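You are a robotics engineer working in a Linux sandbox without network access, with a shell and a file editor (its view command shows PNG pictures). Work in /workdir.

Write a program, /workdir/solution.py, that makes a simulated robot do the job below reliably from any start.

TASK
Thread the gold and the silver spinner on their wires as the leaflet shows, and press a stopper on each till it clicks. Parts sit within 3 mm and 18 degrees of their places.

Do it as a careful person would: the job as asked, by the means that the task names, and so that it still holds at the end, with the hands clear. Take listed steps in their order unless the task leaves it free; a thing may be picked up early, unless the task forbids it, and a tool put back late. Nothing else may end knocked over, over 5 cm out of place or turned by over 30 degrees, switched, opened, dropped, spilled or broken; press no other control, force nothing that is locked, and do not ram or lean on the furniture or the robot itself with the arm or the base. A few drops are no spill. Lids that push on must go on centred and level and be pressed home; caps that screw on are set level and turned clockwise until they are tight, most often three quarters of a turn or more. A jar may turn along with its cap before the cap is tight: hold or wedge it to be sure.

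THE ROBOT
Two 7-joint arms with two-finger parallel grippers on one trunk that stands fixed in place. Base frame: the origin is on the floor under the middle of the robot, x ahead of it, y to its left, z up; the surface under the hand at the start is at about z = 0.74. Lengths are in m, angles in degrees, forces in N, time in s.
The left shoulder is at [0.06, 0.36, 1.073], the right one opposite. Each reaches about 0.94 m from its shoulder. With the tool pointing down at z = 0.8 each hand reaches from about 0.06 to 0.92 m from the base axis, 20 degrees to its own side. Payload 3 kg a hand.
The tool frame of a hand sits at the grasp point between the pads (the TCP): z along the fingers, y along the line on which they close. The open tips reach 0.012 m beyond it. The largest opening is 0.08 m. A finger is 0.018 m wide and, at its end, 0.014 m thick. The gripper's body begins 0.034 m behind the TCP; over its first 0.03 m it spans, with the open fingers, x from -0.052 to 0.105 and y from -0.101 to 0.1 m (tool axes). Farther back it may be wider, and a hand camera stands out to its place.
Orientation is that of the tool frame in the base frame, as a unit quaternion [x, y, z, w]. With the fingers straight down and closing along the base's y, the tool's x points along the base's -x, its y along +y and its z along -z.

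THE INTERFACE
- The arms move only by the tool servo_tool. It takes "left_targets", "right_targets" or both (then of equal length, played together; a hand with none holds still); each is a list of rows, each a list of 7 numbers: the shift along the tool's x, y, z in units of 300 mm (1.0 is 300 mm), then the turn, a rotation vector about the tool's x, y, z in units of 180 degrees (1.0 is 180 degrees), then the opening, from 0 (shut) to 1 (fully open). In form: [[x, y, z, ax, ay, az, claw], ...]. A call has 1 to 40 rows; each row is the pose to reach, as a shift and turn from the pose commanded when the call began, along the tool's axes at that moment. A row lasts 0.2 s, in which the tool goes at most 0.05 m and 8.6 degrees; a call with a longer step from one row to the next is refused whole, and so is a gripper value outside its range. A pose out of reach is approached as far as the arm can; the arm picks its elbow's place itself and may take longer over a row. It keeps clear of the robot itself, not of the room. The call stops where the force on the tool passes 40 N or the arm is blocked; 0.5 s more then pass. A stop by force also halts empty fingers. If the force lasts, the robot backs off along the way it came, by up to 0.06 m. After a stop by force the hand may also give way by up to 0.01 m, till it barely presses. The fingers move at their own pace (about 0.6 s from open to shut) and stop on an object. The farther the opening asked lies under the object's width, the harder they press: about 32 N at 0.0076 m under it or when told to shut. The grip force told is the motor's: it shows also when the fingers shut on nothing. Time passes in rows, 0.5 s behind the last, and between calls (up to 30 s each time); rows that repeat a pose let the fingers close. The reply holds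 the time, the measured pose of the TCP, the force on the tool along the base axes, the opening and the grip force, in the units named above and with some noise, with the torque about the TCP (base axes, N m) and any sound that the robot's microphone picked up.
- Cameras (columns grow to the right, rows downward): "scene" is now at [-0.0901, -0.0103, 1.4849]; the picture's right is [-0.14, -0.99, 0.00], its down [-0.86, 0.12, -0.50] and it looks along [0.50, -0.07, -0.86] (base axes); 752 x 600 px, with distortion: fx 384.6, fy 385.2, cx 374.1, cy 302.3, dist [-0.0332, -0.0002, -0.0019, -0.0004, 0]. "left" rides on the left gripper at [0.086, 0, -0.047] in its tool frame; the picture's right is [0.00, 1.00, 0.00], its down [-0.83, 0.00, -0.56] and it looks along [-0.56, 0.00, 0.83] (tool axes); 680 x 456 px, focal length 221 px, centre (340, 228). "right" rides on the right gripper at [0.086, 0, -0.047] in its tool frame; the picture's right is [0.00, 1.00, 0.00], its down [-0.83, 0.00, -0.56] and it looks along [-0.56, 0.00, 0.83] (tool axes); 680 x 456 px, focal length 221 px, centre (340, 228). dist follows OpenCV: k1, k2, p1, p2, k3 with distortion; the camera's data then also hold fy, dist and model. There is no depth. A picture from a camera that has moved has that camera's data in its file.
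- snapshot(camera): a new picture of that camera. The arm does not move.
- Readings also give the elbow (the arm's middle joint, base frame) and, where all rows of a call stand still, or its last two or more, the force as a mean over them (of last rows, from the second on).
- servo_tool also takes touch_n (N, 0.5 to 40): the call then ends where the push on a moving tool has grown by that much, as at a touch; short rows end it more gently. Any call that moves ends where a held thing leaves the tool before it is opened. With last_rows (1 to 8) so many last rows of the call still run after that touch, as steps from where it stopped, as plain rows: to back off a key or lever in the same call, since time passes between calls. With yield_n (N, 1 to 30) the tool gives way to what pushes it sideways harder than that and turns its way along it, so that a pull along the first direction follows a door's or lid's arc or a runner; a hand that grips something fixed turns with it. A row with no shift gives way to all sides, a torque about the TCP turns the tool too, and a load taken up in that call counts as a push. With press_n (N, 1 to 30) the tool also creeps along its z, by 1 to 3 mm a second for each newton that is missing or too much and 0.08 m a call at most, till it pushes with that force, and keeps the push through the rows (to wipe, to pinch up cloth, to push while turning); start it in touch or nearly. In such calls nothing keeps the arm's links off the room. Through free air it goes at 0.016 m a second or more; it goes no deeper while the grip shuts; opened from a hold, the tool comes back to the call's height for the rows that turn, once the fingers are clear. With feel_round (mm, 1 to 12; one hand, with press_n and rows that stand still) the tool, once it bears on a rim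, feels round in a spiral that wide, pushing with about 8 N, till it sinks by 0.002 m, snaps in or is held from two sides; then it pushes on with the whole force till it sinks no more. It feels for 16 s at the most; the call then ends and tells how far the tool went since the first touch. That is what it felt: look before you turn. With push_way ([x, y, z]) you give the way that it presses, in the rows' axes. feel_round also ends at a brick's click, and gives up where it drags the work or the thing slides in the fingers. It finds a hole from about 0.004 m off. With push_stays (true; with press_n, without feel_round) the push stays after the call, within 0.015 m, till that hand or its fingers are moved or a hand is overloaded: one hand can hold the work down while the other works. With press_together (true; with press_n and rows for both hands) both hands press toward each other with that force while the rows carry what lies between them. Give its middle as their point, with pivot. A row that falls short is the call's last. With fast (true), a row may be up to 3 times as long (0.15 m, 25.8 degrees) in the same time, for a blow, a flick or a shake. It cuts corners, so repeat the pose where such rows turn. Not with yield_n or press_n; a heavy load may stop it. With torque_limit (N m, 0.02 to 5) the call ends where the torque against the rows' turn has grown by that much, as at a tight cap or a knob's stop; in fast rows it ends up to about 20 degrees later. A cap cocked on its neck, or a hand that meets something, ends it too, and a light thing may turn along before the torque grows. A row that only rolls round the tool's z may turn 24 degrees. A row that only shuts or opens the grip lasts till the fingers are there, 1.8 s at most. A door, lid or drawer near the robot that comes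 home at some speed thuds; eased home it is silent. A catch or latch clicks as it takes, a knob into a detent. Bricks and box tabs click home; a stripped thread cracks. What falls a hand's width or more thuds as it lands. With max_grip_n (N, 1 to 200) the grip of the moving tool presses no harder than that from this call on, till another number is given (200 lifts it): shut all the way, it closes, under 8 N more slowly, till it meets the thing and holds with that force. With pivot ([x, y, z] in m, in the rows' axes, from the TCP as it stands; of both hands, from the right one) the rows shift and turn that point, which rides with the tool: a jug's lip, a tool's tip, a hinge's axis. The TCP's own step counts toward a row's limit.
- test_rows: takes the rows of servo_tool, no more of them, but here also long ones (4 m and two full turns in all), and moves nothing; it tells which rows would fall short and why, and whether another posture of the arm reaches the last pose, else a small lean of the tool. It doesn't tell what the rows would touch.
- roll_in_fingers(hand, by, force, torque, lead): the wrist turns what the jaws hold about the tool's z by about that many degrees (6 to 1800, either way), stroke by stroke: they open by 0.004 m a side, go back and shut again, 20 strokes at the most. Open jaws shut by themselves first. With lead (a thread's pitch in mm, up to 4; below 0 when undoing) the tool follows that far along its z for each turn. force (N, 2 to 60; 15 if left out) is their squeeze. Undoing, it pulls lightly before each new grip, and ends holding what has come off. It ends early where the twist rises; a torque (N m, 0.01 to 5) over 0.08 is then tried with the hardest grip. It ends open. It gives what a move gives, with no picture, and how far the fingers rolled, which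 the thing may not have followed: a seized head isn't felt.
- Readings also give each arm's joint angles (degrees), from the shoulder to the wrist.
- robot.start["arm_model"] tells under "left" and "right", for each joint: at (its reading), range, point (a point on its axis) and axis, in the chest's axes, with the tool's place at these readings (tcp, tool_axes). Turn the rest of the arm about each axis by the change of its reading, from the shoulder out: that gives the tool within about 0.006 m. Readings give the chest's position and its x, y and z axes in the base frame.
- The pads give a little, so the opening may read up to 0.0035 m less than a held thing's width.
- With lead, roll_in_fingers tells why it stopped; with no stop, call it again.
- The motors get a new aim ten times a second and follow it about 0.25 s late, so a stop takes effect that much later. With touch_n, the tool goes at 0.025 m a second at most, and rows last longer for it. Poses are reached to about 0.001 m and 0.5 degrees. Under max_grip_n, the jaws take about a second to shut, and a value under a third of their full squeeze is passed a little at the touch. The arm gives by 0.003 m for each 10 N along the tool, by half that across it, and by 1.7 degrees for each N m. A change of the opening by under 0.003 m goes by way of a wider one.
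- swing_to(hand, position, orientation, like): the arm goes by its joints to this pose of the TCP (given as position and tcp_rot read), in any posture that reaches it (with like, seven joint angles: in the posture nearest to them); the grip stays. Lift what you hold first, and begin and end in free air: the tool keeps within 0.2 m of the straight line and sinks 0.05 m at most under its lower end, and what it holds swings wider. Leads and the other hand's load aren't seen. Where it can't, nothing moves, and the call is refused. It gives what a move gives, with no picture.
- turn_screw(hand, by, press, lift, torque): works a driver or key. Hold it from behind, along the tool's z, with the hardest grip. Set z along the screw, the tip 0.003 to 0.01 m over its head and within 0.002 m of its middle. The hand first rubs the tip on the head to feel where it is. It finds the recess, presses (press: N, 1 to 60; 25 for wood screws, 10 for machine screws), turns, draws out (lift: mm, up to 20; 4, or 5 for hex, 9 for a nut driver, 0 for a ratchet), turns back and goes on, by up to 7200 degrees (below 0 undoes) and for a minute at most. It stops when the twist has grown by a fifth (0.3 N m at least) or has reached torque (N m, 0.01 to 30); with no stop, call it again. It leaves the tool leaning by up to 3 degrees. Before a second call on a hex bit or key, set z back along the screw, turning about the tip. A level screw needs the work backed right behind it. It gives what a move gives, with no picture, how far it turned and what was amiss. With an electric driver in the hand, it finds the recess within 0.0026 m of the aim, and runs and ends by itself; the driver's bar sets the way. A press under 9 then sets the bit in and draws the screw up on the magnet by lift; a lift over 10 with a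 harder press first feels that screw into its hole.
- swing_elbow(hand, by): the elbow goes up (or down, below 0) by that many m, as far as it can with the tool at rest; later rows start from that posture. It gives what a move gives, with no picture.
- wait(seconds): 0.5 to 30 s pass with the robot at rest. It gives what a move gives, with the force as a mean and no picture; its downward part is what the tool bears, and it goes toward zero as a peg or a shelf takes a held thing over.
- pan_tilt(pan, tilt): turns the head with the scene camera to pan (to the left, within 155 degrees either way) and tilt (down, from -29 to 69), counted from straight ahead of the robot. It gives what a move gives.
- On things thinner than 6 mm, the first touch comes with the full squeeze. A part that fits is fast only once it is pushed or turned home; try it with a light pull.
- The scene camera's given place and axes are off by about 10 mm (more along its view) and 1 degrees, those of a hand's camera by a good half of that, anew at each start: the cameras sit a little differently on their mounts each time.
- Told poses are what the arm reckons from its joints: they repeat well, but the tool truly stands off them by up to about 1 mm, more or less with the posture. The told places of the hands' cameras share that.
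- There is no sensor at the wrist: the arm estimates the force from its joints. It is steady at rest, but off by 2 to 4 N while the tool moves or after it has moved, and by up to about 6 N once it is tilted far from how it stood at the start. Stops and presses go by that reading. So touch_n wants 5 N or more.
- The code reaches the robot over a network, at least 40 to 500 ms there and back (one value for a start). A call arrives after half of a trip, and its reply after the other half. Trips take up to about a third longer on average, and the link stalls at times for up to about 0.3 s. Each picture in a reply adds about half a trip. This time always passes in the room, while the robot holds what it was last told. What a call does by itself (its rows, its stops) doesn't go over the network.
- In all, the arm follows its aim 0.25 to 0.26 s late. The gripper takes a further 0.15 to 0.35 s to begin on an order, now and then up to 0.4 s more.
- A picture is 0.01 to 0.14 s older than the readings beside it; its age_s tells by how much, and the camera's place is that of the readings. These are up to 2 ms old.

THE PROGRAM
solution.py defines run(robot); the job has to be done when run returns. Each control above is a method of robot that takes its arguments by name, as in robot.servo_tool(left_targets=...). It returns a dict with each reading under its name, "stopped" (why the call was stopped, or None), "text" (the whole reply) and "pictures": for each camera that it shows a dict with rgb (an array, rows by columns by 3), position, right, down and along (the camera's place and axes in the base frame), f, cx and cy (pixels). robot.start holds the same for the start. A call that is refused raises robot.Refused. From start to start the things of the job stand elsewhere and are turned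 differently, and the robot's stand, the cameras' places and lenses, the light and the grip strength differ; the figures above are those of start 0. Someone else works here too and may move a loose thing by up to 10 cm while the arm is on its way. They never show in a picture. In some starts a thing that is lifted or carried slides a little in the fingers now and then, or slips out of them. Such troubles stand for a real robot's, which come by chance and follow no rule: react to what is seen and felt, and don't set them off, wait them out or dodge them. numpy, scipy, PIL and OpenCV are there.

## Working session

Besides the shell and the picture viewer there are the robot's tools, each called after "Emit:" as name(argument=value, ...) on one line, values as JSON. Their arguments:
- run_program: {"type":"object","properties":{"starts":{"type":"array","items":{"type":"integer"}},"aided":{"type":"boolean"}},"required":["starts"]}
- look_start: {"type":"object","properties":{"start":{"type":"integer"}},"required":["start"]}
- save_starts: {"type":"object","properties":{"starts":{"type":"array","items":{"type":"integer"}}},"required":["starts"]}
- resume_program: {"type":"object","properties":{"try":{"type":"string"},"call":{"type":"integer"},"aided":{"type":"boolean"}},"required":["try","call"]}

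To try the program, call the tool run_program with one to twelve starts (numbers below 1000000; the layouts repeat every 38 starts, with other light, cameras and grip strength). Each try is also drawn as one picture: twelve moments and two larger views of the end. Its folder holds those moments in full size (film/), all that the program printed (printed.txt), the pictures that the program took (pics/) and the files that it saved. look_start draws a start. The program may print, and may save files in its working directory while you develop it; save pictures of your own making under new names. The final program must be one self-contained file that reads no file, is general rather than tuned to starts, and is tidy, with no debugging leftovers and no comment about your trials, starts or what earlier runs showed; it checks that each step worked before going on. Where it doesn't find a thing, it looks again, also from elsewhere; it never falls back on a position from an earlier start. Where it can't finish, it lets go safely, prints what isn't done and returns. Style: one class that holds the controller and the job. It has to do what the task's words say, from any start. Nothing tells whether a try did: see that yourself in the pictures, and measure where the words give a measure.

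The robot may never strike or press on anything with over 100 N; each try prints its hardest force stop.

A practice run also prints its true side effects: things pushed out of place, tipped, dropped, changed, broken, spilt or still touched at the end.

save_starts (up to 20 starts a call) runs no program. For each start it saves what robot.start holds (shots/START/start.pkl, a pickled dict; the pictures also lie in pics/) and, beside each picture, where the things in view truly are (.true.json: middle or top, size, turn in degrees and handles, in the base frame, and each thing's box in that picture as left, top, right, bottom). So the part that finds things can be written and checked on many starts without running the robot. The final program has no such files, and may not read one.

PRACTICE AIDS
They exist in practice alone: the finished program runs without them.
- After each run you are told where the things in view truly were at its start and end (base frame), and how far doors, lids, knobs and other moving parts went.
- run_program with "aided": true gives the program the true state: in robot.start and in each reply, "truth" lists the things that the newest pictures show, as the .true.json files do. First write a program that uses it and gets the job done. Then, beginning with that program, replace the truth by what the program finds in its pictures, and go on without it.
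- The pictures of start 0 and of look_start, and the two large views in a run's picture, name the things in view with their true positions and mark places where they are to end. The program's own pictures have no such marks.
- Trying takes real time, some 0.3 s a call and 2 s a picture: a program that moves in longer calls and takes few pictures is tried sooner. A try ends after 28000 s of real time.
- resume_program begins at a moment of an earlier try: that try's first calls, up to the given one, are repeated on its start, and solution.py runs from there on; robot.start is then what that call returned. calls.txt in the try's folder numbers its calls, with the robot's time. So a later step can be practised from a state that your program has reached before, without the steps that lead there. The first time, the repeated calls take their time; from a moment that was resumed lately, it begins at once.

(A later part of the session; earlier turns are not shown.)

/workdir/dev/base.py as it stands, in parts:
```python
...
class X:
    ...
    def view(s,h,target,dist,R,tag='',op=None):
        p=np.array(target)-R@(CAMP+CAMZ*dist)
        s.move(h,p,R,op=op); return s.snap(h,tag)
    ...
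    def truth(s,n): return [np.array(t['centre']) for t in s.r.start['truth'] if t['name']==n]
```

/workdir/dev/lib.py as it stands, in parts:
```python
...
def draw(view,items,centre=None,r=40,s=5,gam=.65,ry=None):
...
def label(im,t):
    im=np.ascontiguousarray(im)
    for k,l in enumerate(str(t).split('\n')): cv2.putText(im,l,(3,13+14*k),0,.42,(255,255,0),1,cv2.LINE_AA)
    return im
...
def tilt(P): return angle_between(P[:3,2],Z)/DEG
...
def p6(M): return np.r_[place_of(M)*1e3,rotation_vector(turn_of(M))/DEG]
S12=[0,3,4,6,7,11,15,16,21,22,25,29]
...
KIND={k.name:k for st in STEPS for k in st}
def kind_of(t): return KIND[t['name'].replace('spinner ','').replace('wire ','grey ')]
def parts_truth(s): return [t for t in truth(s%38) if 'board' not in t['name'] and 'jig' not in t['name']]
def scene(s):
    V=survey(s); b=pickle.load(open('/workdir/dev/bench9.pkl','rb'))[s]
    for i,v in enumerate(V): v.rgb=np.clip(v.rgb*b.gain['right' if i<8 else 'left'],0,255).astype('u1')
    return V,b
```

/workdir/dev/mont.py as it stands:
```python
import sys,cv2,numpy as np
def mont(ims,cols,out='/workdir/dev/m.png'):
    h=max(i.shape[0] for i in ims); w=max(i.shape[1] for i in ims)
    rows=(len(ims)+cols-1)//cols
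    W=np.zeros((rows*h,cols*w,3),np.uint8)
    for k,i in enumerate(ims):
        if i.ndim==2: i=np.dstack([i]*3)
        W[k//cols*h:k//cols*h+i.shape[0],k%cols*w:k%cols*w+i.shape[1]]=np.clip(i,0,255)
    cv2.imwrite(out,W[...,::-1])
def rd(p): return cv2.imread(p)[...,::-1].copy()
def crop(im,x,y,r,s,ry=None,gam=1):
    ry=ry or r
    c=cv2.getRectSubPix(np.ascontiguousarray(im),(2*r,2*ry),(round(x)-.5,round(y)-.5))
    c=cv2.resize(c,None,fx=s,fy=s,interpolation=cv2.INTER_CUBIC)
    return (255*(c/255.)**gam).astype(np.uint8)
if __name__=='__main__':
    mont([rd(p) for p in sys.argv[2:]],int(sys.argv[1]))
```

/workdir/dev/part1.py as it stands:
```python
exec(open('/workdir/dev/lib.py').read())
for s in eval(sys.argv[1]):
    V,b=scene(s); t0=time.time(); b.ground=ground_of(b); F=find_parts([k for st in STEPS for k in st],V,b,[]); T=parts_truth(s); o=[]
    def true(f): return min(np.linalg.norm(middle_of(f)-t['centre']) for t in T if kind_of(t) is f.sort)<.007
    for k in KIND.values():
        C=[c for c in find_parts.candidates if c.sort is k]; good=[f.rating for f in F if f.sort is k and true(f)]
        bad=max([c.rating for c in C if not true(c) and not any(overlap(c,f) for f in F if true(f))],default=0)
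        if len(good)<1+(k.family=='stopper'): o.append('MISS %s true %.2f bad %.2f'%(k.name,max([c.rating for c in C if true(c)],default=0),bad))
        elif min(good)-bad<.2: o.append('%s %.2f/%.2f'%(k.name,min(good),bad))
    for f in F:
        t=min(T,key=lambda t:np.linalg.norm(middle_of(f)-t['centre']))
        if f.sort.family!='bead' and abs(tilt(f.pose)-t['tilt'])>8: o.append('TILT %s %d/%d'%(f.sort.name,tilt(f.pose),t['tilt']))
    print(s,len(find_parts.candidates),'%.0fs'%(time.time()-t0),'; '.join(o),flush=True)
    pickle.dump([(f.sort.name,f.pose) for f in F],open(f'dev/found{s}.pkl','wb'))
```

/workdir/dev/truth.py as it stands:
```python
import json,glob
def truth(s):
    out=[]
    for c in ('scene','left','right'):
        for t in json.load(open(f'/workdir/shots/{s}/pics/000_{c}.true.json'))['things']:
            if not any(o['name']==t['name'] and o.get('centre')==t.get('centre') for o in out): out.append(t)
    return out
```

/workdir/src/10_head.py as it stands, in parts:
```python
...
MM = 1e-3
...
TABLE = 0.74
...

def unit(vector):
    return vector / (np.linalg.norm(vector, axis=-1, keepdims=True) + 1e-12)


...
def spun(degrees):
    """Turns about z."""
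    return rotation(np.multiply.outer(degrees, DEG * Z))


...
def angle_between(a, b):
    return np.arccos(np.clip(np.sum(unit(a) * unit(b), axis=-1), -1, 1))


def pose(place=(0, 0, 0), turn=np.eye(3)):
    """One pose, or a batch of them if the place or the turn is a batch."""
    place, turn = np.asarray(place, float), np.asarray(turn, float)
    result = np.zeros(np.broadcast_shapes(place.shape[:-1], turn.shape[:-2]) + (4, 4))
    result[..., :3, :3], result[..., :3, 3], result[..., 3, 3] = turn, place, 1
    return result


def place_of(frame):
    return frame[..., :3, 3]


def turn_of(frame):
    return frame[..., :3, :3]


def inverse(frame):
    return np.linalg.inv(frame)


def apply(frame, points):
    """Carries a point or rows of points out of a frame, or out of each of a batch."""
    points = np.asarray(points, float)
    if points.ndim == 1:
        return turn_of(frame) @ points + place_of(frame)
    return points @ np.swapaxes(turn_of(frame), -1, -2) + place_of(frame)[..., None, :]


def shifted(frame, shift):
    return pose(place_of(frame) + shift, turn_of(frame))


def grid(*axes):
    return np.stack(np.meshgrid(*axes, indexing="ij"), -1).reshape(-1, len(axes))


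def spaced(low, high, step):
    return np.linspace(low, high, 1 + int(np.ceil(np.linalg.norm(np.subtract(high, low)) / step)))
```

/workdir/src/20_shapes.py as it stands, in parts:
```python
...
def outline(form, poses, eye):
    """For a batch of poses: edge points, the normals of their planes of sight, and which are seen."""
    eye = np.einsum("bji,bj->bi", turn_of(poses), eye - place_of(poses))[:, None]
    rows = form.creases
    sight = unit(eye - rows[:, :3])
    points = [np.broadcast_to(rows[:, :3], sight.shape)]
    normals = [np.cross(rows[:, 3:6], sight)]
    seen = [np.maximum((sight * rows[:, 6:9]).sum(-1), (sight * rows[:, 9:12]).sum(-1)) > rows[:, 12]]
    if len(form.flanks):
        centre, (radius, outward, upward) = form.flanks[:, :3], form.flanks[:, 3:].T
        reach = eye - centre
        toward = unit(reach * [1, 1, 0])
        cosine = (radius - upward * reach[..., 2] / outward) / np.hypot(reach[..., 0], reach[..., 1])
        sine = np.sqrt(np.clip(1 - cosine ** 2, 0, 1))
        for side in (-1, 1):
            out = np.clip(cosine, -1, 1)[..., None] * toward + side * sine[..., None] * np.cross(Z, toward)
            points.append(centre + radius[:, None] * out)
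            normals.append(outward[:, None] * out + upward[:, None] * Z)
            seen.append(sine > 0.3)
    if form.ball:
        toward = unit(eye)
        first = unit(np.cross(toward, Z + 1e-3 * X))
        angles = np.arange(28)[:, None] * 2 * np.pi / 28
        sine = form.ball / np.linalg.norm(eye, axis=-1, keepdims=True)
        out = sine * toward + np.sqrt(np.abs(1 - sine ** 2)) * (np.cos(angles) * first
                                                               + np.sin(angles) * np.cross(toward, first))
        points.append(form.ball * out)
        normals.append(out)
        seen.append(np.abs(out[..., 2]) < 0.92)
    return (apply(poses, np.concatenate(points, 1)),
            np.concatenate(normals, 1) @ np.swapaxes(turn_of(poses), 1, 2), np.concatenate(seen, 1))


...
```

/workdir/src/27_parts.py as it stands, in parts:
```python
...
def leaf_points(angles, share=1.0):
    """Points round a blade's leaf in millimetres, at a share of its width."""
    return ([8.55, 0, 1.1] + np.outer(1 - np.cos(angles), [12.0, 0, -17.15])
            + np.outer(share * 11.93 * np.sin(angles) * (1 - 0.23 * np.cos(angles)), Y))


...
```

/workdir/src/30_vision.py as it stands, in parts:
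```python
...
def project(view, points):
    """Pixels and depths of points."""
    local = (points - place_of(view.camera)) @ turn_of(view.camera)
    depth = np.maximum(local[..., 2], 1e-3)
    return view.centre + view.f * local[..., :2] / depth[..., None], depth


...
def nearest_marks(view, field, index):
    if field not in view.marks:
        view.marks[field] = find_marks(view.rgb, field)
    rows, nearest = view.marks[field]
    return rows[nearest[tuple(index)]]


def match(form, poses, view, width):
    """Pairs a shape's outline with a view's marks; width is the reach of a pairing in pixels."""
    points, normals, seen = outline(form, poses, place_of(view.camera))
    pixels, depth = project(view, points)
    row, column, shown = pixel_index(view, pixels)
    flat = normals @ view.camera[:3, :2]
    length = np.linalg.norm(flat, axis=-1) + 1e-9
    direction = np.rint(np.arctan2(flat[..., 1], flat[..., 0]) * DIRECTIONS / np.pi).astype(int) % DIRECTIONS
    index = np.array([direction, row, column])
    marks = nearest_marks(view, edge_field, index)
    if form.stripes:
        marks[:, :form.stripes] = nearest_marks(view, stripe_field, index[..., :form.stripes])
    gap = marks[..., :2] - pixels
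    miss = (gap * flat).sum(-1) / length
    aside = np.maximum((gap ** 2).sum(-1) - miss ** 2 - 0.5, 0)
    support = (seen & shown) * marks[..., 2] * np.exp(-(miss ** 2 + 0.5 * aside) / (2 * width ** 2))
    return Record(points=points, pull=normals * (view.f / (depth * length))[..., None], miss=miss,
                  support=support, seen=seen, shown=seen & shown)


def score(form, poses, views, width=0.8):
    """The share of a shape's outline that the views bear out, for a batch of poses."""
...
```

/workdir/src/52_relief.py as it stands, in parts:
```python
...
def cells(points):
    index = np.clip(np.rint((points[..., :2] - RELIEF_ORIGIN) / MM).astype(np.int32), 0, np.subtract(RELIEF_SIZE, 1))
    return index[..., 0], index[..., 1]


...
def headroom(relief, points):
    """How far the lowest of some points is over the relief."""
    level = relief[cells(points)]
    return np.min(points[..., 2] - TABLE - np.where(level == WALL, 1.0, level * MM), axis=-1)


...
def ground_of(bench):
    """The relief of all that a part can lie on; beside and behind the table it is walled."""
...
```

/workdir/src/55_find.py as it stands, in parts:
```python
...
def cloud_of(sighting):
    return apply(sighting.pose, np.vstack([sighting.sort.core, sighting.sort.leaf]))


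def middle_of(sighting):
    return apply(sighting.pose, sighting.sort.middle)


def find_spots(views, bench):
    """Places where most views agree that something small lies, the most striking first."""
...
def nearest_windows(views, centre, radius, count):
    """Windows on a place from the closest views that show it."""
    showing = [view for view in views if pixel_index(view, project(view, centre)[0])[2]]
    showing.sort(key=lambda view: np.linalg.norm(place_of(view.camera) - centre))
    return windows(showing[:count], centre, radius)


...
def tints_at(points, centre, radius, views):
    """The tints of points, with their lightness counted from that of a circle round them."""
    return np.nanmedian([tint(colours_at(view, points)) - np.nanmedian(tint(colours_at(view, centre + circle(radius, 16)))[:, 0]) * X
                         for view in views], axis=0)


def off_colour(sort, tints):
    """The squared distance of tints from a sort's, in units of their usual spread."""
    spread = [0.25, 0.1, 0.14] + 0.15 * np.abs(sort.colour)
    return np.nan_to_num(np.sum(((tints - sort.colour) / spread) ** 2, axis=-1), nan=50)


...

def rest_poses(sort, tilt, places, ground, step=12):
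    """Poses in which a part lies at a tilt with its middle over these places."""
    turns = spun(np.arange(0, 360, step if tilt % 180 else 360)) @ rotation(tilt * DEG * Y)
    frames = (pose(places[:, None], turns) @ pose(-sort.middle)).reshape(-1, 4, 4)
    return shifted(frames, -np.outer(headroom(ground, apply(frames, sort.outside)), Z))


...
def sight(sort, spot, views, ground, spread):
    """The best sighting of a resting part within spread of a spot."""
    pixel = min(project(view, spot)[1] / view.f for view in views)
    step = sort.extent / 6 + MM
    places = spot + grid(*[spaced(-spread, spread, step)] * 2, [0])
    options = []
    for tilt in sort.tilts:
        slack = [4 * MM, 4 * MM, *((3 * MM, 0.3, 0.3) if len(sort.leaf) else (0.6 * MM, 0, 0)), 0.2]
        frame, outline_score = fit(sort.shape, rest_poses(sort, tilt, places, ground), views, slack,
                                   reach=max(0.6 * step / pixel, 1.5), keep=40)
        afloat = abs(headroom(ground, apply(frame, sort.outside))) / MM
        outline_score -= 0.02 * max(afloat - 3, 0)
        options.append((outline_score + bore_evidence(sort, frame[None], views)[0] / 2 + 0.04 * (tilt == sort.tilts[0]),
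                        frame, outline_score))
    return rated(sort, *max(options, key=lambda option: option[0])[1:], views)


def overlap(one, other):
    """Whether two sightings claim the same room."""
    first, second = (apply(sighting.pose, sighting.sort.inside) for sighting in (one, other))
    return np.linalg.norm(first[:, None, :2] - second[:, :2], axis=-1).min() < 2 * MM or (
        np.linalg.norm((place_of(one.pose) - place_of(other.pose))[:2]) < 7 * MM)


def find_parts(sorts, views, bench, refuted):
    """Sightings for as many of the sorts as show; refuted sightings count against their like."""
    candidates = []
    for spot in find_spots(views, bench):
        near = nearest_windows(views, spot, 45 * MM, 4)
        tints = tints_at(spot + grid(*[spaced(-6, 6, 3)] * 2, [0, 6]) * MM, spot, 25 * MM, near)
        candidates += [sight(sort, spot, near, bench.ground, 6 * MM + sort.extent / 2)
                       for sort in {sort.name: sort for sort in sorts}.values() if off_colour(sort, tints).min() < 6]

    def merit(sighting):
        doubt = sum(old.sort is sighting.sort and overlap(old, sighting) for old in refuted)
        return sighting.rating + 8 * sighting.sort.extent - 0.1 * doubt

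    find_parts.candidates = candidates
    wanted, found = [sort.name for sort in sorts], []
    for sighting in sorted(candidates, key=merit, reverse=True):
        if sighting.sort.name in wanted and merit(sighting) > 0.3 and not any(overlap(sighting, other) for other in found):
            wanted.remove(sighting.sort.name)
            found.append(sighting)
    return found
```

```bash
cd /workdir; export OMP_NUM_THREADS=1; python - <<'E'
import re
def sub(f,a,b):
    s=open(f).read(); assert s.count(a)==1,(f,a,s.count(a)); open(f,'w').write(s.replace(a,b))
sub('src/10_head.py','''def unit(vector):
    return vector / (np.linalg.norm(vector, axis=-1, keepdims=True) + 1e-12)
''','''def dot(a, b):
    return np.einsum("...i,...i->...", a, b)


def length(vector):
    return np.sqrt(dot(vector, vector))


def unit(vector):
    return vector / (length(vector)[..., None] + 1e-12)
''')
sub('src/10_head.py','np.sum(unit(a) * unit(b), axis=-1)','dot(unit(a), unit(b))')
sub('src/10_head.py','''    return points @ np.swapaxes(turn_of(frame), -1, -2) + place_of(frame)[..., None, :]''','''    return points @ transposed(turn_of(frame)) + place_of(frame)[..., None, :]''')
sub('src/10_head.py','''def inverse(frame):''','''def transposed(matrices):
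    return np.ascontiguousarray(np.swapaxes(matrices, -1, -2))


def inverse(frame):''')
sub('src/20_shapes.py','np.maximum((sight * rows[:, 6:9]).sum(-1), (sight * rows[:, 9:12]).sum(-1))','np.maximum(dot(sight, rows[:, 6:9]), dot(sight, rows[:, 9:12]))')
sub('src/20_shapes.py','np.swapaxes(turn_of(poses), 1, 2)','transposed(turn_of(poses))')
sub('src/20_shapes.py','side * sine[..., None] * np.cross(Z, toward)','sine[..., None] * (toward @ spun(side * 90))')
sub('src/30_vision.py','''    local = (points - place_of(view.camera)) @ turn_of(view.camera)
    depth = np.maximum(local[..., 2], 1e-3)
    return view.centre + view.f * local[..., :2] / depth[..., None], depth
''','''    local = np.tensordot(turn_of(view.camera), points - place_of(view.camera), (0, -1))
    depth = np.maximum(local[2], 1e-3)
    return np.stack([view.centre[k] + view.f * local[k] / depth for k in (0, 1)], -1), depth
''')
sub('src/30_vision.py','''    length = np.linalg.norm(flat, axis=-1) + 1e-9
''','''    scale = length(flat) + 1e-12
''')
sub('src/30_vision.py','(gap * flat).sum(-1) / length','dot(gap, flat) / scale')
sub('src/30_vision.py','(gap ** 2).sum(-1)','dot(gap, gap)')
sub('src/30_vision.py','(depth * length)','(depth * scale)')
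sub('src/30_vision.py','rows[nearest[tuple(index)]]','rows.take(nearest[tuple(index)], axis=0)')
E
cat >> dev/lib.py <<'E'
def true_sighting(t,V,b,n=4):
    k=kind_of(t); c=np.array(t['centre']); near=nearest_windows(V,c,45*MM,n)
    return sight(k,c,near,b.ground,3*MM+k.extent/4),near
E
cat > dev/sub.py <<'E'
def sub(f,a,b):
    import glob
    f=glob.glob(f'/workdir/src/{f}*')[0] if f[0].isdigit() else f
    s=open(f).read(); assert s.count(a)==1,(f,a,s.count(a)); open(f,'w').write(s.replace(a,b))
E
cat > dev/part3.py <<'E'
exec(open('/workdir/dev/lib.py').read())
R={};ims={}
for s in S12:
    V,b=scene(s); b.ground=ground_of(b)
    for t in parts_truth(s):
        f,near=true_sighting(t,V,b); R.setdefault(f.sort.name,[]).append([*f.colour,score(f.sort.shape,f.pose[None],near)[0],f.rating,1e3*length(middle_of(f)-t['centre'])])
        ims.setdefault(f.sort.name,[]).append(label(draw(near[0],[(f.sort.shape,f.pose)],middle_of(f),r=32,s=3),'%d %.2f\n%d/%d'%(s,f.rating,tilt(f.pose),t['tilt'])))
for k,v in R.items(): v=np.array(v); print(k.ljust(13),np.median(v,0),v.min(0),v.max(0))
mont(ims['gold blade']+ims['silver blade'],6)
E
time python dev/part3.py
```

```text
red bead      [-0.8   1.34  0.89  0.68  0.67  0.61] [-0.94  1.13  0.76  0.59  0.57  0.14] [-0.7   1.41  1.09  0.75  0.75  1.62]
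brass body    [-0.73  0.29  1.24  0.64  0.64  0.92] [-0.95  0.23  1.05  0.59  0.58  0.55] [-0.5   0.35  1.54  0.73  0.72  2.07]
yellow bead   [-0.1   0.22  1.59  0.58  0.57  0.77] [-0.24  0.18  1.26  0.44  0.43  0.26] [0.13 0.27 1.76 0.7  0.7  1.63]
black bead    [-1.41  0.21  0.31  0.71  0.68  0.99] [-1.55  0.15  0.25  0.65  0.61  0.57] [-1.14  0.32  0.48  0.79  0.78  2.19]
gold blade    [-0.42  0.27  1.25  0.59  0.58  1.18] [-0.8   0.19  1.    0.35  0.05  0.54] [-0.21  0.48  1.85  0.7   0.69  3.13]
orange bead   [-0.52  0.8   1.31  0.67  0.67  0.81] [-0.58  0.7   0.83  0.56  0.54  0.42] [-0.36  0.83  1.46  0.72  0.71  1.41]
green bead    [-0.6  -0.76  0.31  0.69  0.69  0.94] [-0.75 -0.91  0.25  0.63  0.63  0.56] [-0.5  -0.57  0.46  0.78  0.78  1.51]
nickel body   [-0.32  0.07  0.13  0.5   0.49  0.95] [-0.4  -0.01  0.01  0.4   0.35  0.39] [-0.14  0.16  0.35  0.59  0.58  1.63]
white bead    [0.28 0.02 0.03 0.52 0.51 0.65] [ 0.21 -0.01 -0.03  0.46  0.46  0.13] [0.42 0.05 0.06 0.65 0.64 0.89]
blue bead     [-0.78 -0.27 -0.8   0.67  0.67  0.82] [-0.87 -0.35 -0.86  0.62  0.61  0.45] [-0.61 -0.17 -0.65  0.73  0.73  1.83]
silver blade  [-0.13  0.05  0.1   0.5   0.46  1.15] [-0.36  0.01 -0.01  0.38  0.36  0.34] [0.1  0.17 0.37 0.55 0.53 2.41]
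pink bead     [-0.21  0.68  0.04  0.52  0.52  0.81] [-0.33  0.64  0.01  0.44  0.44  0.37] [-0.09  0.72  0.06  0.63  0.63  1.52]
grey stopper  [-0.26 -0.02 -0.09  0.47  0.47  0.84] [-0.65 -0.06 -0.12  0.28  0.27  0.23] [-0.15  0.02 -0.03  0.6   0.6   2.09]
real	0m29.450s
user	0m29.142s
sys	0m0.231s
```

View /workdir/dev/m.png

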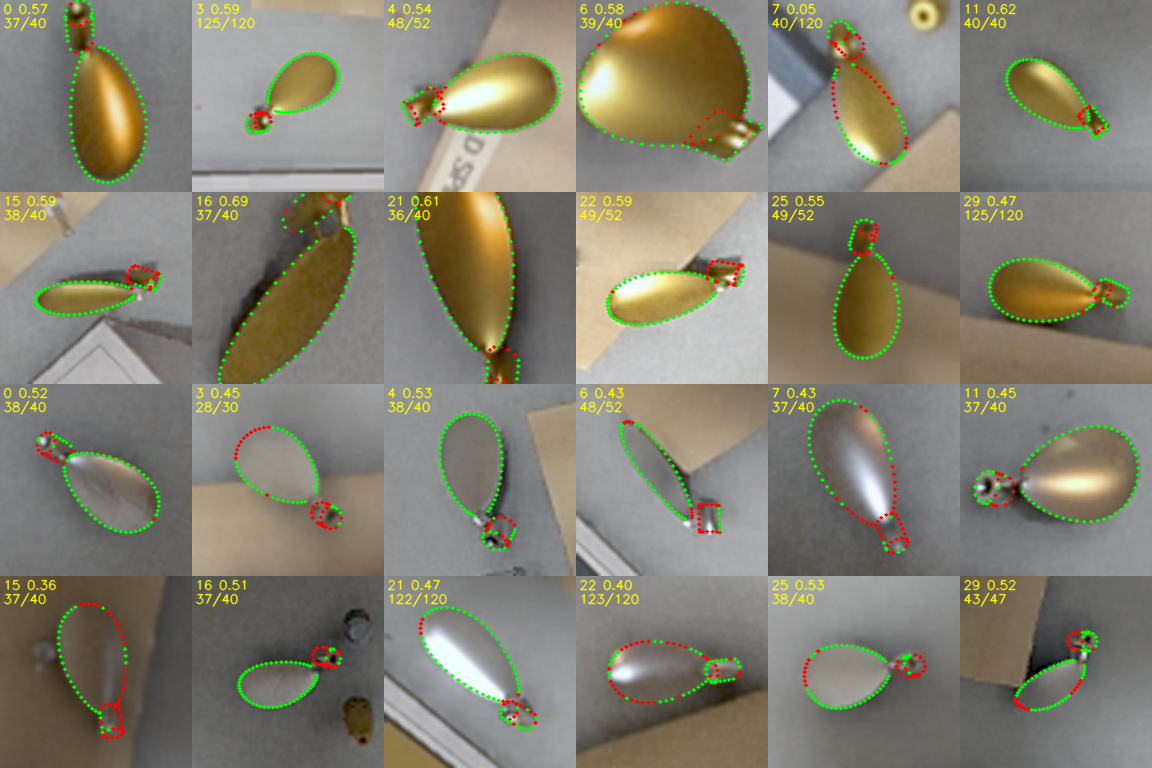

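```bash
cd /workdir; export OMP_NUM_THREADS=1; python - <<'E'
exec(open('dev/sub.py').read())
sub('27','[8.55, 0, 1.1] + np.outer(1 - np.cos(angles), [12.0, 0, -17.15])','[8.6, 0, 0.65] + np.outer(1 - np.cos(angles), [11.1, 0, -17.75])')
exec(open('/workdir/dev/lib.py').read())
V,b=scene(7); b.ground=ground_of(b)
t=[t for t in parts_truth(7) if t['name']=='gold spinner blade'][0]; print(t); print(p6(b.jig),[t for t in truth(7) if 'jig' in t['name']])
f,near=true_sighting(t,V,b); print(p6(f.pose),headroom(b.ground,apply(f.pose,f.sort.outside)))
c=cells(np.array(t['centre'])); g=b.ground[c[0]-64:c[0]+64,c[1]-64:c[1]+64].copy()
mont([draw(v,[(f.sort.shape,f.pose)],middle_of(f),r=42,s=3) for v in near]+[cv2.resize(g*8,None,fx=2,fy=2)[::-1,::-1]],5)
E
```

```text
{'name': 'gold spinner blade', 'centre': [0.573, 0.07, 0.747], 'size': [0.035, 0.024, 0.04], 'yaw': 77.0, 'tilt': 120, 'foot_top_z': [0.719, 0.774], 'box': [331, 326, 348, 333]}
[ 672.2    23.81  740.      0.      0.   -179.05] [{'name': 'spinner jig', 'centre': [0.673, 0.024, 0.811], 'size': [0.2, 0.075, 0.143], 'yaw': -179.0, 'tilt': 0, 'foot_top_z': [0.74, 0.883], 'box': [342, 256, 370, 330]}]
[562.89  53.61 746.56  33.76 -30.43  52.25] -0.01469855651888883
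```

View /workdir/dev/m.png

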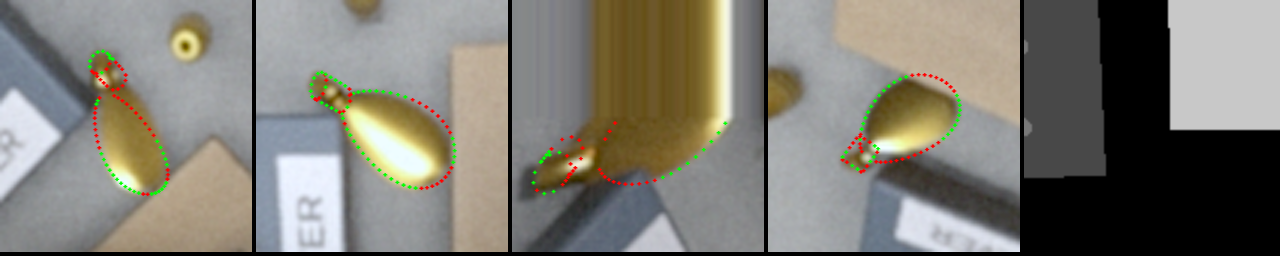

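```bash
cd /workdir; export OMP_NUM_THREADS=1; python - <<'E'
exec(open('dev/sub.py').read())
sub('55','''    return shifted(frames, -np.outer(headroom(ground, apply(frames, sort.outside)), Z))
''','''    lifts = TABLE + ground[cells(apply(frames, sort.middle))] * MM - apply(frames, sort.outside)[..., 2].min(1)
    return shifted(frames, np.outer(lifts, Z))
''')
sub('55','step=12)','step=15)')
sub('55','''        afloat = abs(headroom(ground, apply(frame, sort.outside))) / MM
''','''        outside = apply(frame, sort.outside)
        afloat = max(headroom(ground, outside), TABLE - outside[:, 2].min()) / MM
''')
s=open('src/55_find.py').read()
s=s[:s.index('def find_parts')]+'''def find_parts(sorts, views, bench, refuted):
    """Sightings for as many of the sorts as show; refuted sightings count against their like."""
    def merit(sighting):
        doubt = sum(old.sort is sighting.sort and overlap(old, sighting) for old in refuted)
        return sighting.rating + 8 * sighting.sort.extent - 0.1 * doubt

    def choose(least):
        wanted, found = list(sorts), []
        for sighting in sorted(candidates, key=merit, reverse=True):
            places = [k for k, sort in enumerate(wanted) if sort is sighting.sort]
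            if places and merit(sighting) > least and not any(overlap(sighting, other) for other in found):
                del wanted[places[0]]
                found.append(sighting)
        return found, {sort.name: sort for sort in wanted}.values()

    candidates = []
    find_parts.candidates = candidates
    for spot in find_spots(views, bench):
        sure, open_sorts = choose(0.6)
        if all(length((cloud_of(sighting) - spot)[:, :2]).min() > 3 * MM for sighting in sure):
            near = nearest_windows(views, spot, 45 * MM, 4)
            tints = tints_at(spot + grid(*[spaced(-6, 6, 3)] * 2, [0, 6]) * MM, spot, 25 * MM, near)
            candidates += [sight(sort, spot, near, bench.ground, 4 * MM + 0.65 * sort.extent)
                           for sort in open_sorts if off_colour(sort, tints).min() < 6]
    return choose(0.3)[0]


'''
open('src/55_find.py','w').write(s)
E
(timeout 570 python dev/part1.py 'S12[:6]' > /tmp/a.txt 2>&1 & timeout 570 python dev/part1.py 'S12[6:]' > /tmp/b.txt 2>&1; wait); cat /tmp/a.txt /tmp/b.txt
```

```text
0 202 46s MISS silver blade true 0.00 bad 0.40; TILT silver blade 123/0
3 175 53s silver blade 0.44/0.24
4 147 37s grey stopper 0.40/0.37
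6 201 63s grey stopper 0.44/0.34
7 194 54s grey stopper 0.27/0.23
11 150 35s MISS white bead true 0.46 bad 0.48; MISS grey stopper true 0.46 bad 0.44; TILT grey stopper 179/0
15 170 56s silver blade 0.37/0.28; grey stopper 0.35/0.31
16 150 34s white bead 0.46/0.30; grey stopper 0.46/0.26
21 150 50s nickel body 0.41/0.24
22 149 38s white bead 0.47/0.27; grey stopper 0.44/0.24
25 111 41s 
29 168 49s grey stopper 0.43/0.30
```

```bash
cd /workdir; export OMP_NUM_THREADS=1; cat > dev/part4.py <<'E'
exec(open('/workdir/dev/lib.py').read())
ims=[]
for s,n in eval(sys.argv[1]):
    V,b=scene(s); b.ground=ground_of(b); k=KIND[n]; find_parts([k]*3,V,b,[]); T=parts_truth(s)
    C=sorted(find_parts.candidates,key=lambda c:-c.rating); seen=[]
    for f in C:
        if any(overlap(f,o) for o in seen): continue
        seen.append(f); near=nearest_windows(V,middle_of(f),.045,4)
        t=min(T,key=lambda t:length(middle_of(f)-t['centre']))
        ims+=[label(draw(v,[(f.sort.shape,f.pose)],middle_of(f),r=26,s=3),'%d %s %.2f\n%s %d\n%s'%(s,n[:6],f.rating,t['name'][:12],1e3*length(middle_of(f)-t['centre']),f.colour) if v is near[0] else '') for v in near[:2]]
        if len(seen)==4: break
mont(ims,8)
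E
python dev/part4.py "[(0,'silver blade'),(11,'white bead'),(11,'grey stopper'),(7,'grey stopper'),(4,'grey stopper')]"
```

```text
(no output)
```

View /workdir/dev/m.png

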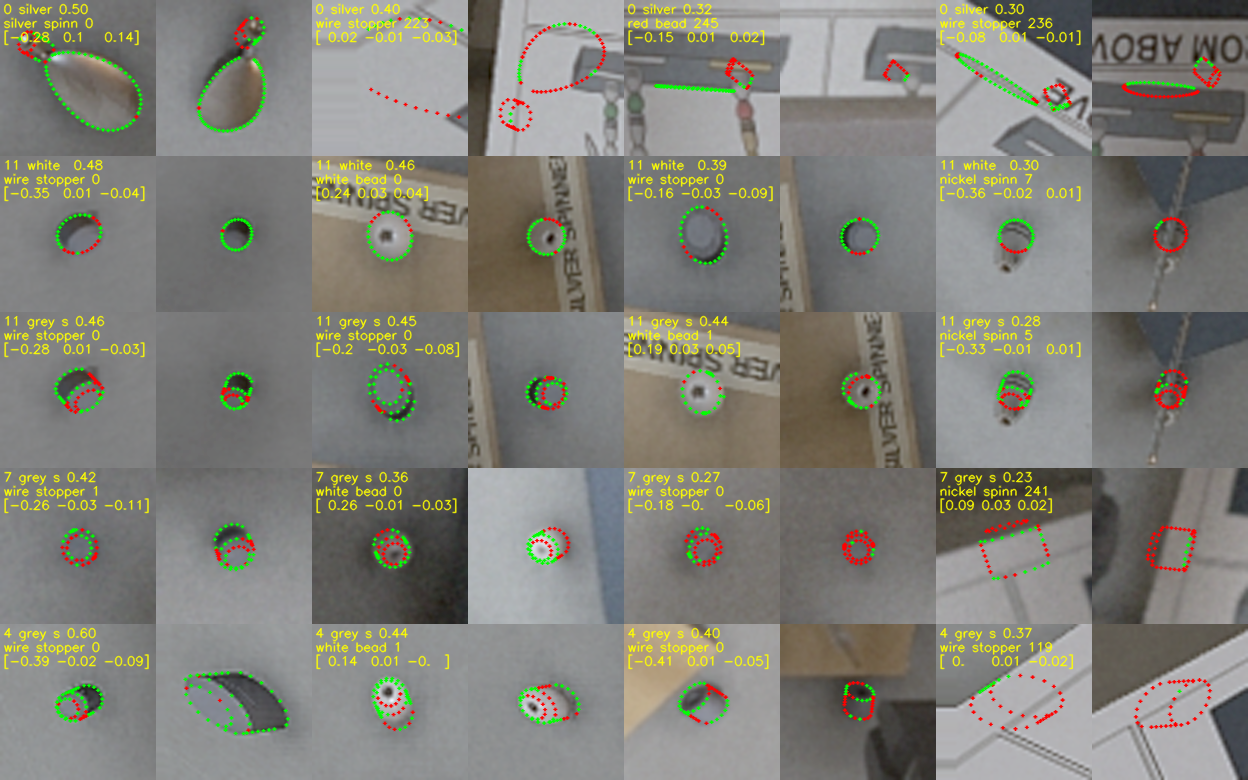

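```bash
cd /workdir; cat dev/exp1.py | sed -n 20,71p; cat dev/exp3.py; tail -42 runs/008_start0/printed.txt | cut -c1-170; tail -30 runs/010_start0/printed.txt | cut -c1-150
```

```text
        s.move(G,**kw)
    def look(s,tag):
        r=s.r.snapshot(camera=s.h); p=r['pictures'][s.h]; x=np.array([-0.16,6.05,2.35,0.18,0.03,0.02])
        h=np.ones((456,680),bool); h[3:-3,3:-3]=0
        cam=pose(p['position'],Rotation.from_matrix(np.array([p[k] for k in ('right','down','along')]).T).as_matrix())@pose(x[:3]*1e-3,rotation(x[3:]*DEG))
        s.log.append((tag,p['rgb'],cam,s.tool())); s.truth={t['name']:t for t in r['truth']}
        return Record(rgb=p['rgb'],camera=cam,f=220.8,centre=np.array([339.5,227.5]),hidden=h,edges=None)
    def pick(s,form,c,yaw,zg,grip=0):
        R=upright(yaw); c=np.array(c)
        s.move(pose([c[0],c[1],.93],R),op=.035); s.move(pose(c+[0,0,.04]-R[:,0]*.04,R)); a=s.look('a')
        s.move(pose(c+[0,0,.025],R)); b=s.look('b')
        P,sc=fit(form,pose(c),[a,b],[.003]*3+[0]*3,reach=5); print('part',place_of(P)*1e3,sc)
        s.creep(pose(place_of(P)-R@[.001,.0004,zg],R),say='down'); H=inverse(s.tool())@P
        s.move(op=grip,say='grip'); s.inhand(form,H,'gripped')
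        s.by([0,0,20]); s.move(pose([c[0],c[1],.93],R),say='up'); s.inhand(form,H,'up'); return H
    def inhand(s,form,H,tag):
        v=s.look(tag); T=s.tool(); a,sc=fit(form,T@H,[v],[.003,.003,0]+[0]*3); b,_=fit(form,T@H,[v],[.003]*3+[0]*3)
        print(tag,'prior',place_of(H)*1e3,'zfix',place_of(inverse(T)@a)*1e3,'free',place_of(inverse(T)@b)*1e3,'%.2f'%sc); return v
    def hover(s,form,H,half,yaw,off=(0,0)):
        R=upright(yaw)
        for k in range(2):
            tip=apply(s.J,[.055,0,.143]); G=pose(tip+Z*(half+.002)-R@place_of(H)+R@[off[0]*1e-3,off[1]*1e-3,0],R)
            if k==0:
                s.move(shifted(G,Z*.03)); s.move(shifted(G,Z*.01)); v=s.inhand(form,H,'hover')
                s.J,sc=fit(JIG,s.J,[v],[.003,.003,.0005,0,0,.02]); print('jig',place_of(s.J)*1e3,sc)
        s.creep(G,say='hover %s'%(off,),hold=2)
def run(robot):
    sys.stdout=open('out.txt','w'); s=E(robot)
    try:
        s.h='left'; s.move(pose([.45,.35,1.05],upright(0))); s.h='right'
        s.J=pose([.4547,-.0423,.7397],rotation(Z*-6.8*DEG))
        B=bead(8,7.4); H=s.pick(B,[.757,-.04,.7474],20,.006)
        for off in ((0,0),(1,0),(0,1.6),(-2.2,0),(0,0)):
            s.hover(B,H,.0074,20,off)
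            for k in range(3): s.by([0,0,-3],step=.001,hold=2,touch_n=8,say='in')
            s.inhand(B,H,'in'); print(s.truth['green bead'],s.truth['spinner jig']['centre'])
            s.by([0,0,12])
        s.by([0,0,-35],step=.003,touch_n=8,say='deep'); s.look('deep')
        s.by([3,0,0],step=.001,hold=2,say='side'); s.look('side'); print(s.truth['spinner jig']); s.by([-3,0,0],step=.001,hold=2,say='side')
        s.move(op=.035,say='open'); s.by([0,0,60]); s.look('done'); print(s.truth['green bead'])
        H=s.pick(STOP,[.754,-.103,.7465],20,.0068)
        s.hover(STOP,H,.0065,20)
        for k in range(11):
            s.by([0,0,-2],step=.001,hold=2,say='press')
            if k%2==0: s.inhand(STOP,H,'press')
            if s.last['stopped']: break
        s.move(op=.035,say='open'); s.by([0,0,30]); s.look('done'); print(s.r.snapshot(camera='right')['truth'])
        s.move(pose([.609,.069,.93],upright(90))); 
        for d,z in ((0,.8),(.04,.79),(.08,.79),(-.03,.77)):
            s.move(pose([.65,.069+d,z],upright(90))); s.look('body')
    finally:
        pickle.dump(s.log,open('log.pkl','wb')); sys.stdout.flush()
import sys,pickle
np.set_printoptions(precision=2,suppress=True,linewidth=200)
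PARK=(.36,.36,1.17,0,0)
SURVEY=[(.50,.20,1.10,0,10),(.52,.32,.95,0,25),(.68,.33,.93,-80,25),(.70,.30,.93,-10,10),(.68,.15,.94,-60,-10),(.70,.08,.93,0,15),(.55,.12,.94,50,0),(.50,.12,.96,0,30)]
class E:
    def __init__(s,robot): s.r=robot; s.last=robot.start; s.op={'left':.08,'right':.08}; s.log=[]; s.h='right'
    def tool(s): return pose(s.last[s.h+'_position'],Rotation.from_quat(s.last[s.h+'_tcp_rot']).as_matrix())
    def move(s,G,op=None,step=.045,hold=0,**kw):
        if op is not None: s.op[s.h]=op
        rows=rows_for(s.tool(),way(s.h,s.tool(),G,step),s.op[s.h])
        s.last=L=s.r.servo_tool(**{s.h+'_targets':rows+rows[-1:]*hold},**kw)
        e=(place_of(s.tool())-place_of(G))*1e3
        if L['stopped'] or abs(e).max()>4: print('STOP',s.h,place_of(G),e,L['stopped'])
    def look(s,tag):
        p=s.r.snapshot(camera=s.h)['pictures'][s.h]
        cam=pose(p['position'],Rotation.from_matrix(np.array([p[k] for k in ('right','down','along')]).T).as_matrix())
        s.log.append((s.h,tag,p['rgb'],cam,s.tool(),s.last[s.h+'_gripper_width'],s.last[s.h+'_joint angles']))
def run(robot):
    s=E(robot)
    s.h='left'; s.move(own_side(s.h,*PARK)); s.h='right'
    for pitch,roll in ((0,0),(10,0),(20,0),(35,0),(50,0),(-20,0),(0,15)):
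        R=attitude(0,pitch)@rotation(X*roll*DEG); e=(grid([-9,9],[-24,24],[12])@R.T)[:,2].min()*-1e-3
        s.move(pose([.45,-.25,.8],R),op=.02); s.move(pose([.45,-.25,.743+e],R),step=.01,hold=2); f0=s.last['right_mean force'][2]; o=[]
        for k in range(12):
            s.move(shifted(s.tool(),-Z*.001),hold=2); f=s.last['right_mean force'][2]-f0; o.append('%.1f/%.1f'%(s.tool()[2,3]*1e3-740,f))
            if f>7: break
        print(pitch,roll,'box %.1f'%(e*1e3),*o[-5:]); s.move(shifted(s.tool(),Z*.04))
0 0 box 12.0 13.1/-0.2 12.5/0.8 12.5/2.7 12.4/5.5 12.4/8.3
10 0 box 13.4 14.6/0.5 13.7/2.0 13.6/3.9 13.6/6.8 13.6/9.9
20 0 box 14.4 15.7/-0.1 14.7/0.5 14.7/3.3 14.7/6.5 14.7/9.4
35 0 box 15.0 16.5/-0.1 15.6/-1.0 15.1/0.9 15.1/5.8 15.1/9.4
50 0 box 14.6 16.1/0.4 15.0/0.9 14.7/3.7 14.7/5.1 14.7/8.5
-20 0 box 14.4 15.2/-0.8 14.7/0.9 14.7/2.1 14.5/4.9 14.5/7.1
0 15 box 17.8 18.9/0.2 18.2/1.2 18.2/2.8 18.1/5.6 18.0/8.9
```

```bash
cd /workdir; ls src; sed -n 1,20p dev/exp1.py; cut -c1-150 runs/008_start0/out.txt | grep -v prior | tail -32
```

```text
10_head.py
20_shapes.py
25_kit.py
27_parts.py
30_vision.py
35_camera.py
40_arm.py
50_scene.py
52_relief.py
55_find.py
def bead(r,h): return shape(mouth(h)+mouth(-h),ball=r-.25)
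STOP=shape(ring(4.1,6.5,(45,90),14)+ring(6,4.4,(0,45),18)+ring(6,-6,(0,-90),18),flank([(6,-5),(6,4)],1.5))
def upright(yaw,pitch=0): return rotation(Z*yaw*DEG)@np.diag([-1.,1,-1])@rotation(Y*pitch*DEG)
import sys,pickle
np.set_printoptions(precision=2,suppress=True,linewidth=200)
class E:
    def __init__(s,robot): s.r=robot; s.last=robot.start; s.op={'left':.08,'right':.08}; s.log=[]; s.h='right'
    def tool(s): return pose(s.last[s.h+'_position'],Rotation.from_quat(s.last[s.h+'_tcp_rot']).as_matrix())
    def move(s,G=None,op=None,step=.045,hold=0,say=None,**kw):
        T=s.tool(); G=T if G is None else G
        if op is not None: s.op[s.h]=op
        D=inverse(T)@G; d=place_of(D); rv=rotation_vector(turn_of(D))
        n=max(1,int(np.ceil(np.linalg.norm(d)/step)),int(np.ceil(np.linalg.norm(rv)/DEG/8.4)))
        rows=[[*map(float,d*k/n/.3),*map(float,rv*k/n/np.pi),s.op[s.h]/.08] for k in range(1,n+1)]
        s.last=L=s.r.servo_tool(**{s.h+'_targets':rows+rows[-1:]*hold},**kw)
        if say or L['stopped']: print(say,'pos',place_of(s.tool())*1e3,'err',(place_of(s.tool())-place_of(G))*1e3,'w',L[s.h+'_gripper_width'],L[s.h+'_finger_force'],'F',L[s.h+'_wrist_force'],L['stopped'],{k:v for k,v in L.items() if not k.startswith(('left_','right_','chest','head','right joints','left joints')) and k not in('text','truth','pictures','stopped') or 'mean' in k},flush=True)
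    def by(s,d,**kw): s.move(shifted(s.tool(),np.array(d)*1e-3),**kw)
    def creep(s,G,**kw):
        for z in (.006,.003): s.move(shifted(G,Z*z))
        s.move(G,**kw)
{'name': 'green bead', 'centre': [0.515, -0.047, 0.889], 'size': [0.016, 0.016, 0.015], 'yaw': -17.0, 'tilt': 16, 'foot_top_z': [0.879, 0.899]} [0.456
jig [454.59 -42.02 740.12] 0.6728368942265512
hover (0, 0) pos [511.  -49.6 898. ] err [ 0.29 -0.79  0.32] w 0.0144 31.8 F [0.3, 0.1, 0.1] None {'time_s': 79.0, 'left_mean force': [0.17, -0.35, -0
in pos [511.9 -48.8 895.5] err [0.9 0.8 0.5] w 0.0144 32.2 F [1.5, 1.8, 3.3] None {'time_s': 81.0, 'left_mean force': [0.45, -0.62, -0.26], 'right_mea
in pos [511.9 -48.5 891.9] err [ 0.   0.3 -0.6] w 0.0144 31.4 F [2.1, 1.7, 1.5] None {'time_s': 83.0, 'left_mean force': [0.51, -0.67, -0.26], 'right_
in pos [511.5 -48.2 888.9] err [-0.4  0.3  0. ] w 0.0144 31.9 F [4.6, 2.3, 0.7] None {'time_s': 84.9, 'left_mean force': [0.66, -0.82, 0.02], 'right_m
{'name': 'green bead', 'centre': [0.511, -0.048, 0.883], 'size': [0.016, 0.016, 0.015], 'yaw': -17.0, 'tilt': 16, 'foot_top_z': [0.873, 0.893]} [0.456
deep pos [510.8 -48.6 865.3] err [ 0.1  1.2 -0.1] w 0.0141 31.9 F [-0.9, -0.7, 0.0] None {'time_s': 90.0}
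side pos [511.9 -48.5 865.1] err [-1.9  0.1 -0.2] w 0.0139 32.2 F [-6.0, 1.1, 0.3] None {'time_s': 92.2, 'left_mean force': [0.8, -0.68, -0.1], 'right
{'name': 'spinner jig', 'centre': [0.456, -0.042, 0.811], 'size': [0.2, 0.075, 0.143], 'yaw': -7.0, 'tilt': 0, 'foot_top_z': [0.74, 0.883]}
side pos [511.5 -48.9 865.1] err [ 2.6 -0.4  0. ] w 0.0139 31.8 F [-0.3, 1.1, -0.3] None {'time_s': 94.4, 'left_mean force': [0.92, -0.57, 0.12], 'rig
open pos [511.5 -48.9 865.1] err [0. 0. 0.] w 0.0349 0.0 F [0.1, 0.5, -0.3] None {'time_s': 95.8, 'left_mean force': [0.86, -0.54, 0.15], 'right_mean 
{'name': 'green bead', 'centre': [0.51, -0.048, 0.794], 'size': [0.016, 0.016, 0.015], 'yaw': -5.0, 'tilt': 0, 'foot_top_z': [0.787, 0.802]}
part [ 753.13 -102.76  746.43] 0.43636454352363246
down pos [ 753.7 -103.3  753.1] err [-0.51 -0.5  -0.13] w 0.0349 0.1 F [-0.6, -0.1, -1.2] None {'time_s': 106.3}
grip pos [ 753.7 -103.3  752.9] err [ 0.   0.  -0.2] w 0.0108 31.7 F [-0.6, 0.3, -1.9] None {'time_s': 107.8, 'left_mean force': [-0.14, -0.81, 1.26],
up pos [ 753.9 -102.9  929.4] err [-0.1  0.1 -0.6] w 0.0108 32.1 F [-0.8, -1.6, -2.1] None {'time_s': 111.2}
jig [454.66 -42.02 740.13] 0.6836029493786179
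hover (0, 0) pos [510.1 -49.3 897.4] err [ 0.23 -0.29 -0.9 ] w 0.0108 31.4 F [2.0, -0.1, -0.9] None {'time_s': 120.5, 'left_mean force': [0.02, -1.26,
press pos [510.  -49.3 896.1] err [-0.1  0.   0.7] w 0.0108 32.2 F [0.4, 0.2, -1.1] None {'time_s': 122.3, 'left_mean force': [-0.01, -1.12, 0.32], 'r
press pos [510.2 -49.2 894.1] err [0.2 0.1 0. ] w 0.0108 32.2 F [1.3, 0.0, -1.0] None {'time_s': 124.9, 'left_mean force': [0.07, -1.28, 0.46], 'right
press pos [510.3 -49.1 891.9] err [ 0.1  0.1 -0.2] w 0.0108 31.7 F [0.1, 0.3, -0.3] None {'time_s': 126.7, 'left_mean force': [0.06, -1.27, 0.65], 'ri
press pos [510.3 -49.1 889.9] err [0. 0. 0.] w 0.0108 31.6 F [0.5, 0.4, -0.2] None {'time_s': 129.1, 'left_mean force': [0.03, -1.28, 0.76], 'right_me
press pos [510.4 -49.1 887.9] err [0.1 0.  0. ] w 0.0108 32.4 F [0.2, 0.2, -0.4] None {'time_s': 130.9, 'left_mean force': [0.05, -1.07, 0.87], 'right
press pos [509.9 -48.9 886.8] err [-0.5  0.2  0.9] w 0.0108 32.1 F [0.2, 0.1, 2.7] None {'time_s': 133.1, 'left_mean force': [-0.11, -1.0, 0.97], 'rig
press pos [510.  -48.8 886.7] err [0.1 0.1 1.9] w 0.0108 31.9 F [-1.1, -1.0, 7.5] None {'time_s': 134.9, 'left_mean force': [-0.04, -1.0, 1.13], 'righ
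press pos [510.1 -48.8 886.4] err [0.1 0.  1.7] w 0.0108 32.1 F [-2.2, -2.0, 8.9] None {'time_s': 137.5, 'left_mean force': [-0.16, -0.8, 1.24], 'righ
press pos [510.2 -48.8 886.3] err [0.1 0.  1.9] w 0.0108 32.0 F [-3.0, -2.9, 12.0] None {'time_s': 139.2, 'left_mean force': [-0.11, -0.78, 1.46], 'ri
press pos [510.5 -48.7 885.7] err [0.3 0.1 1.4] w 0.0108 32.4 F [-4.2, -3.3, 17.4] None {'time_s': 141.8, 'left_mean force': [-0.03, -0.8, 1.48], 'rig
press pos [510.6 -48.6 885.2] err [0.1 0.1 1.5] w 0.0108 31.5 F [-5.4, -3.1, 19.2] None {'time_s': 143.5, 'left_mean force': [0.01, -0.57, 1.67], 'rig
open pos [510.7 -48.7 884.9] err [ 0.1 -0.1 -0.3] w 0.0349 0.0 F [0.7, 0.8, -0.2] None {'time_s': 146.2, 'left_mean force': [-0.07, -1.09, 1.84], 'rig
[{'name': 'spinner jig', 'centre': [0.456, -0.042, 0.811], 'size': [0.2, 0.075, 0.143], 'yaw': -7.0, 'tilt': 0, 'foot_top_z': [0.74, 0.883]}, {'name':
```

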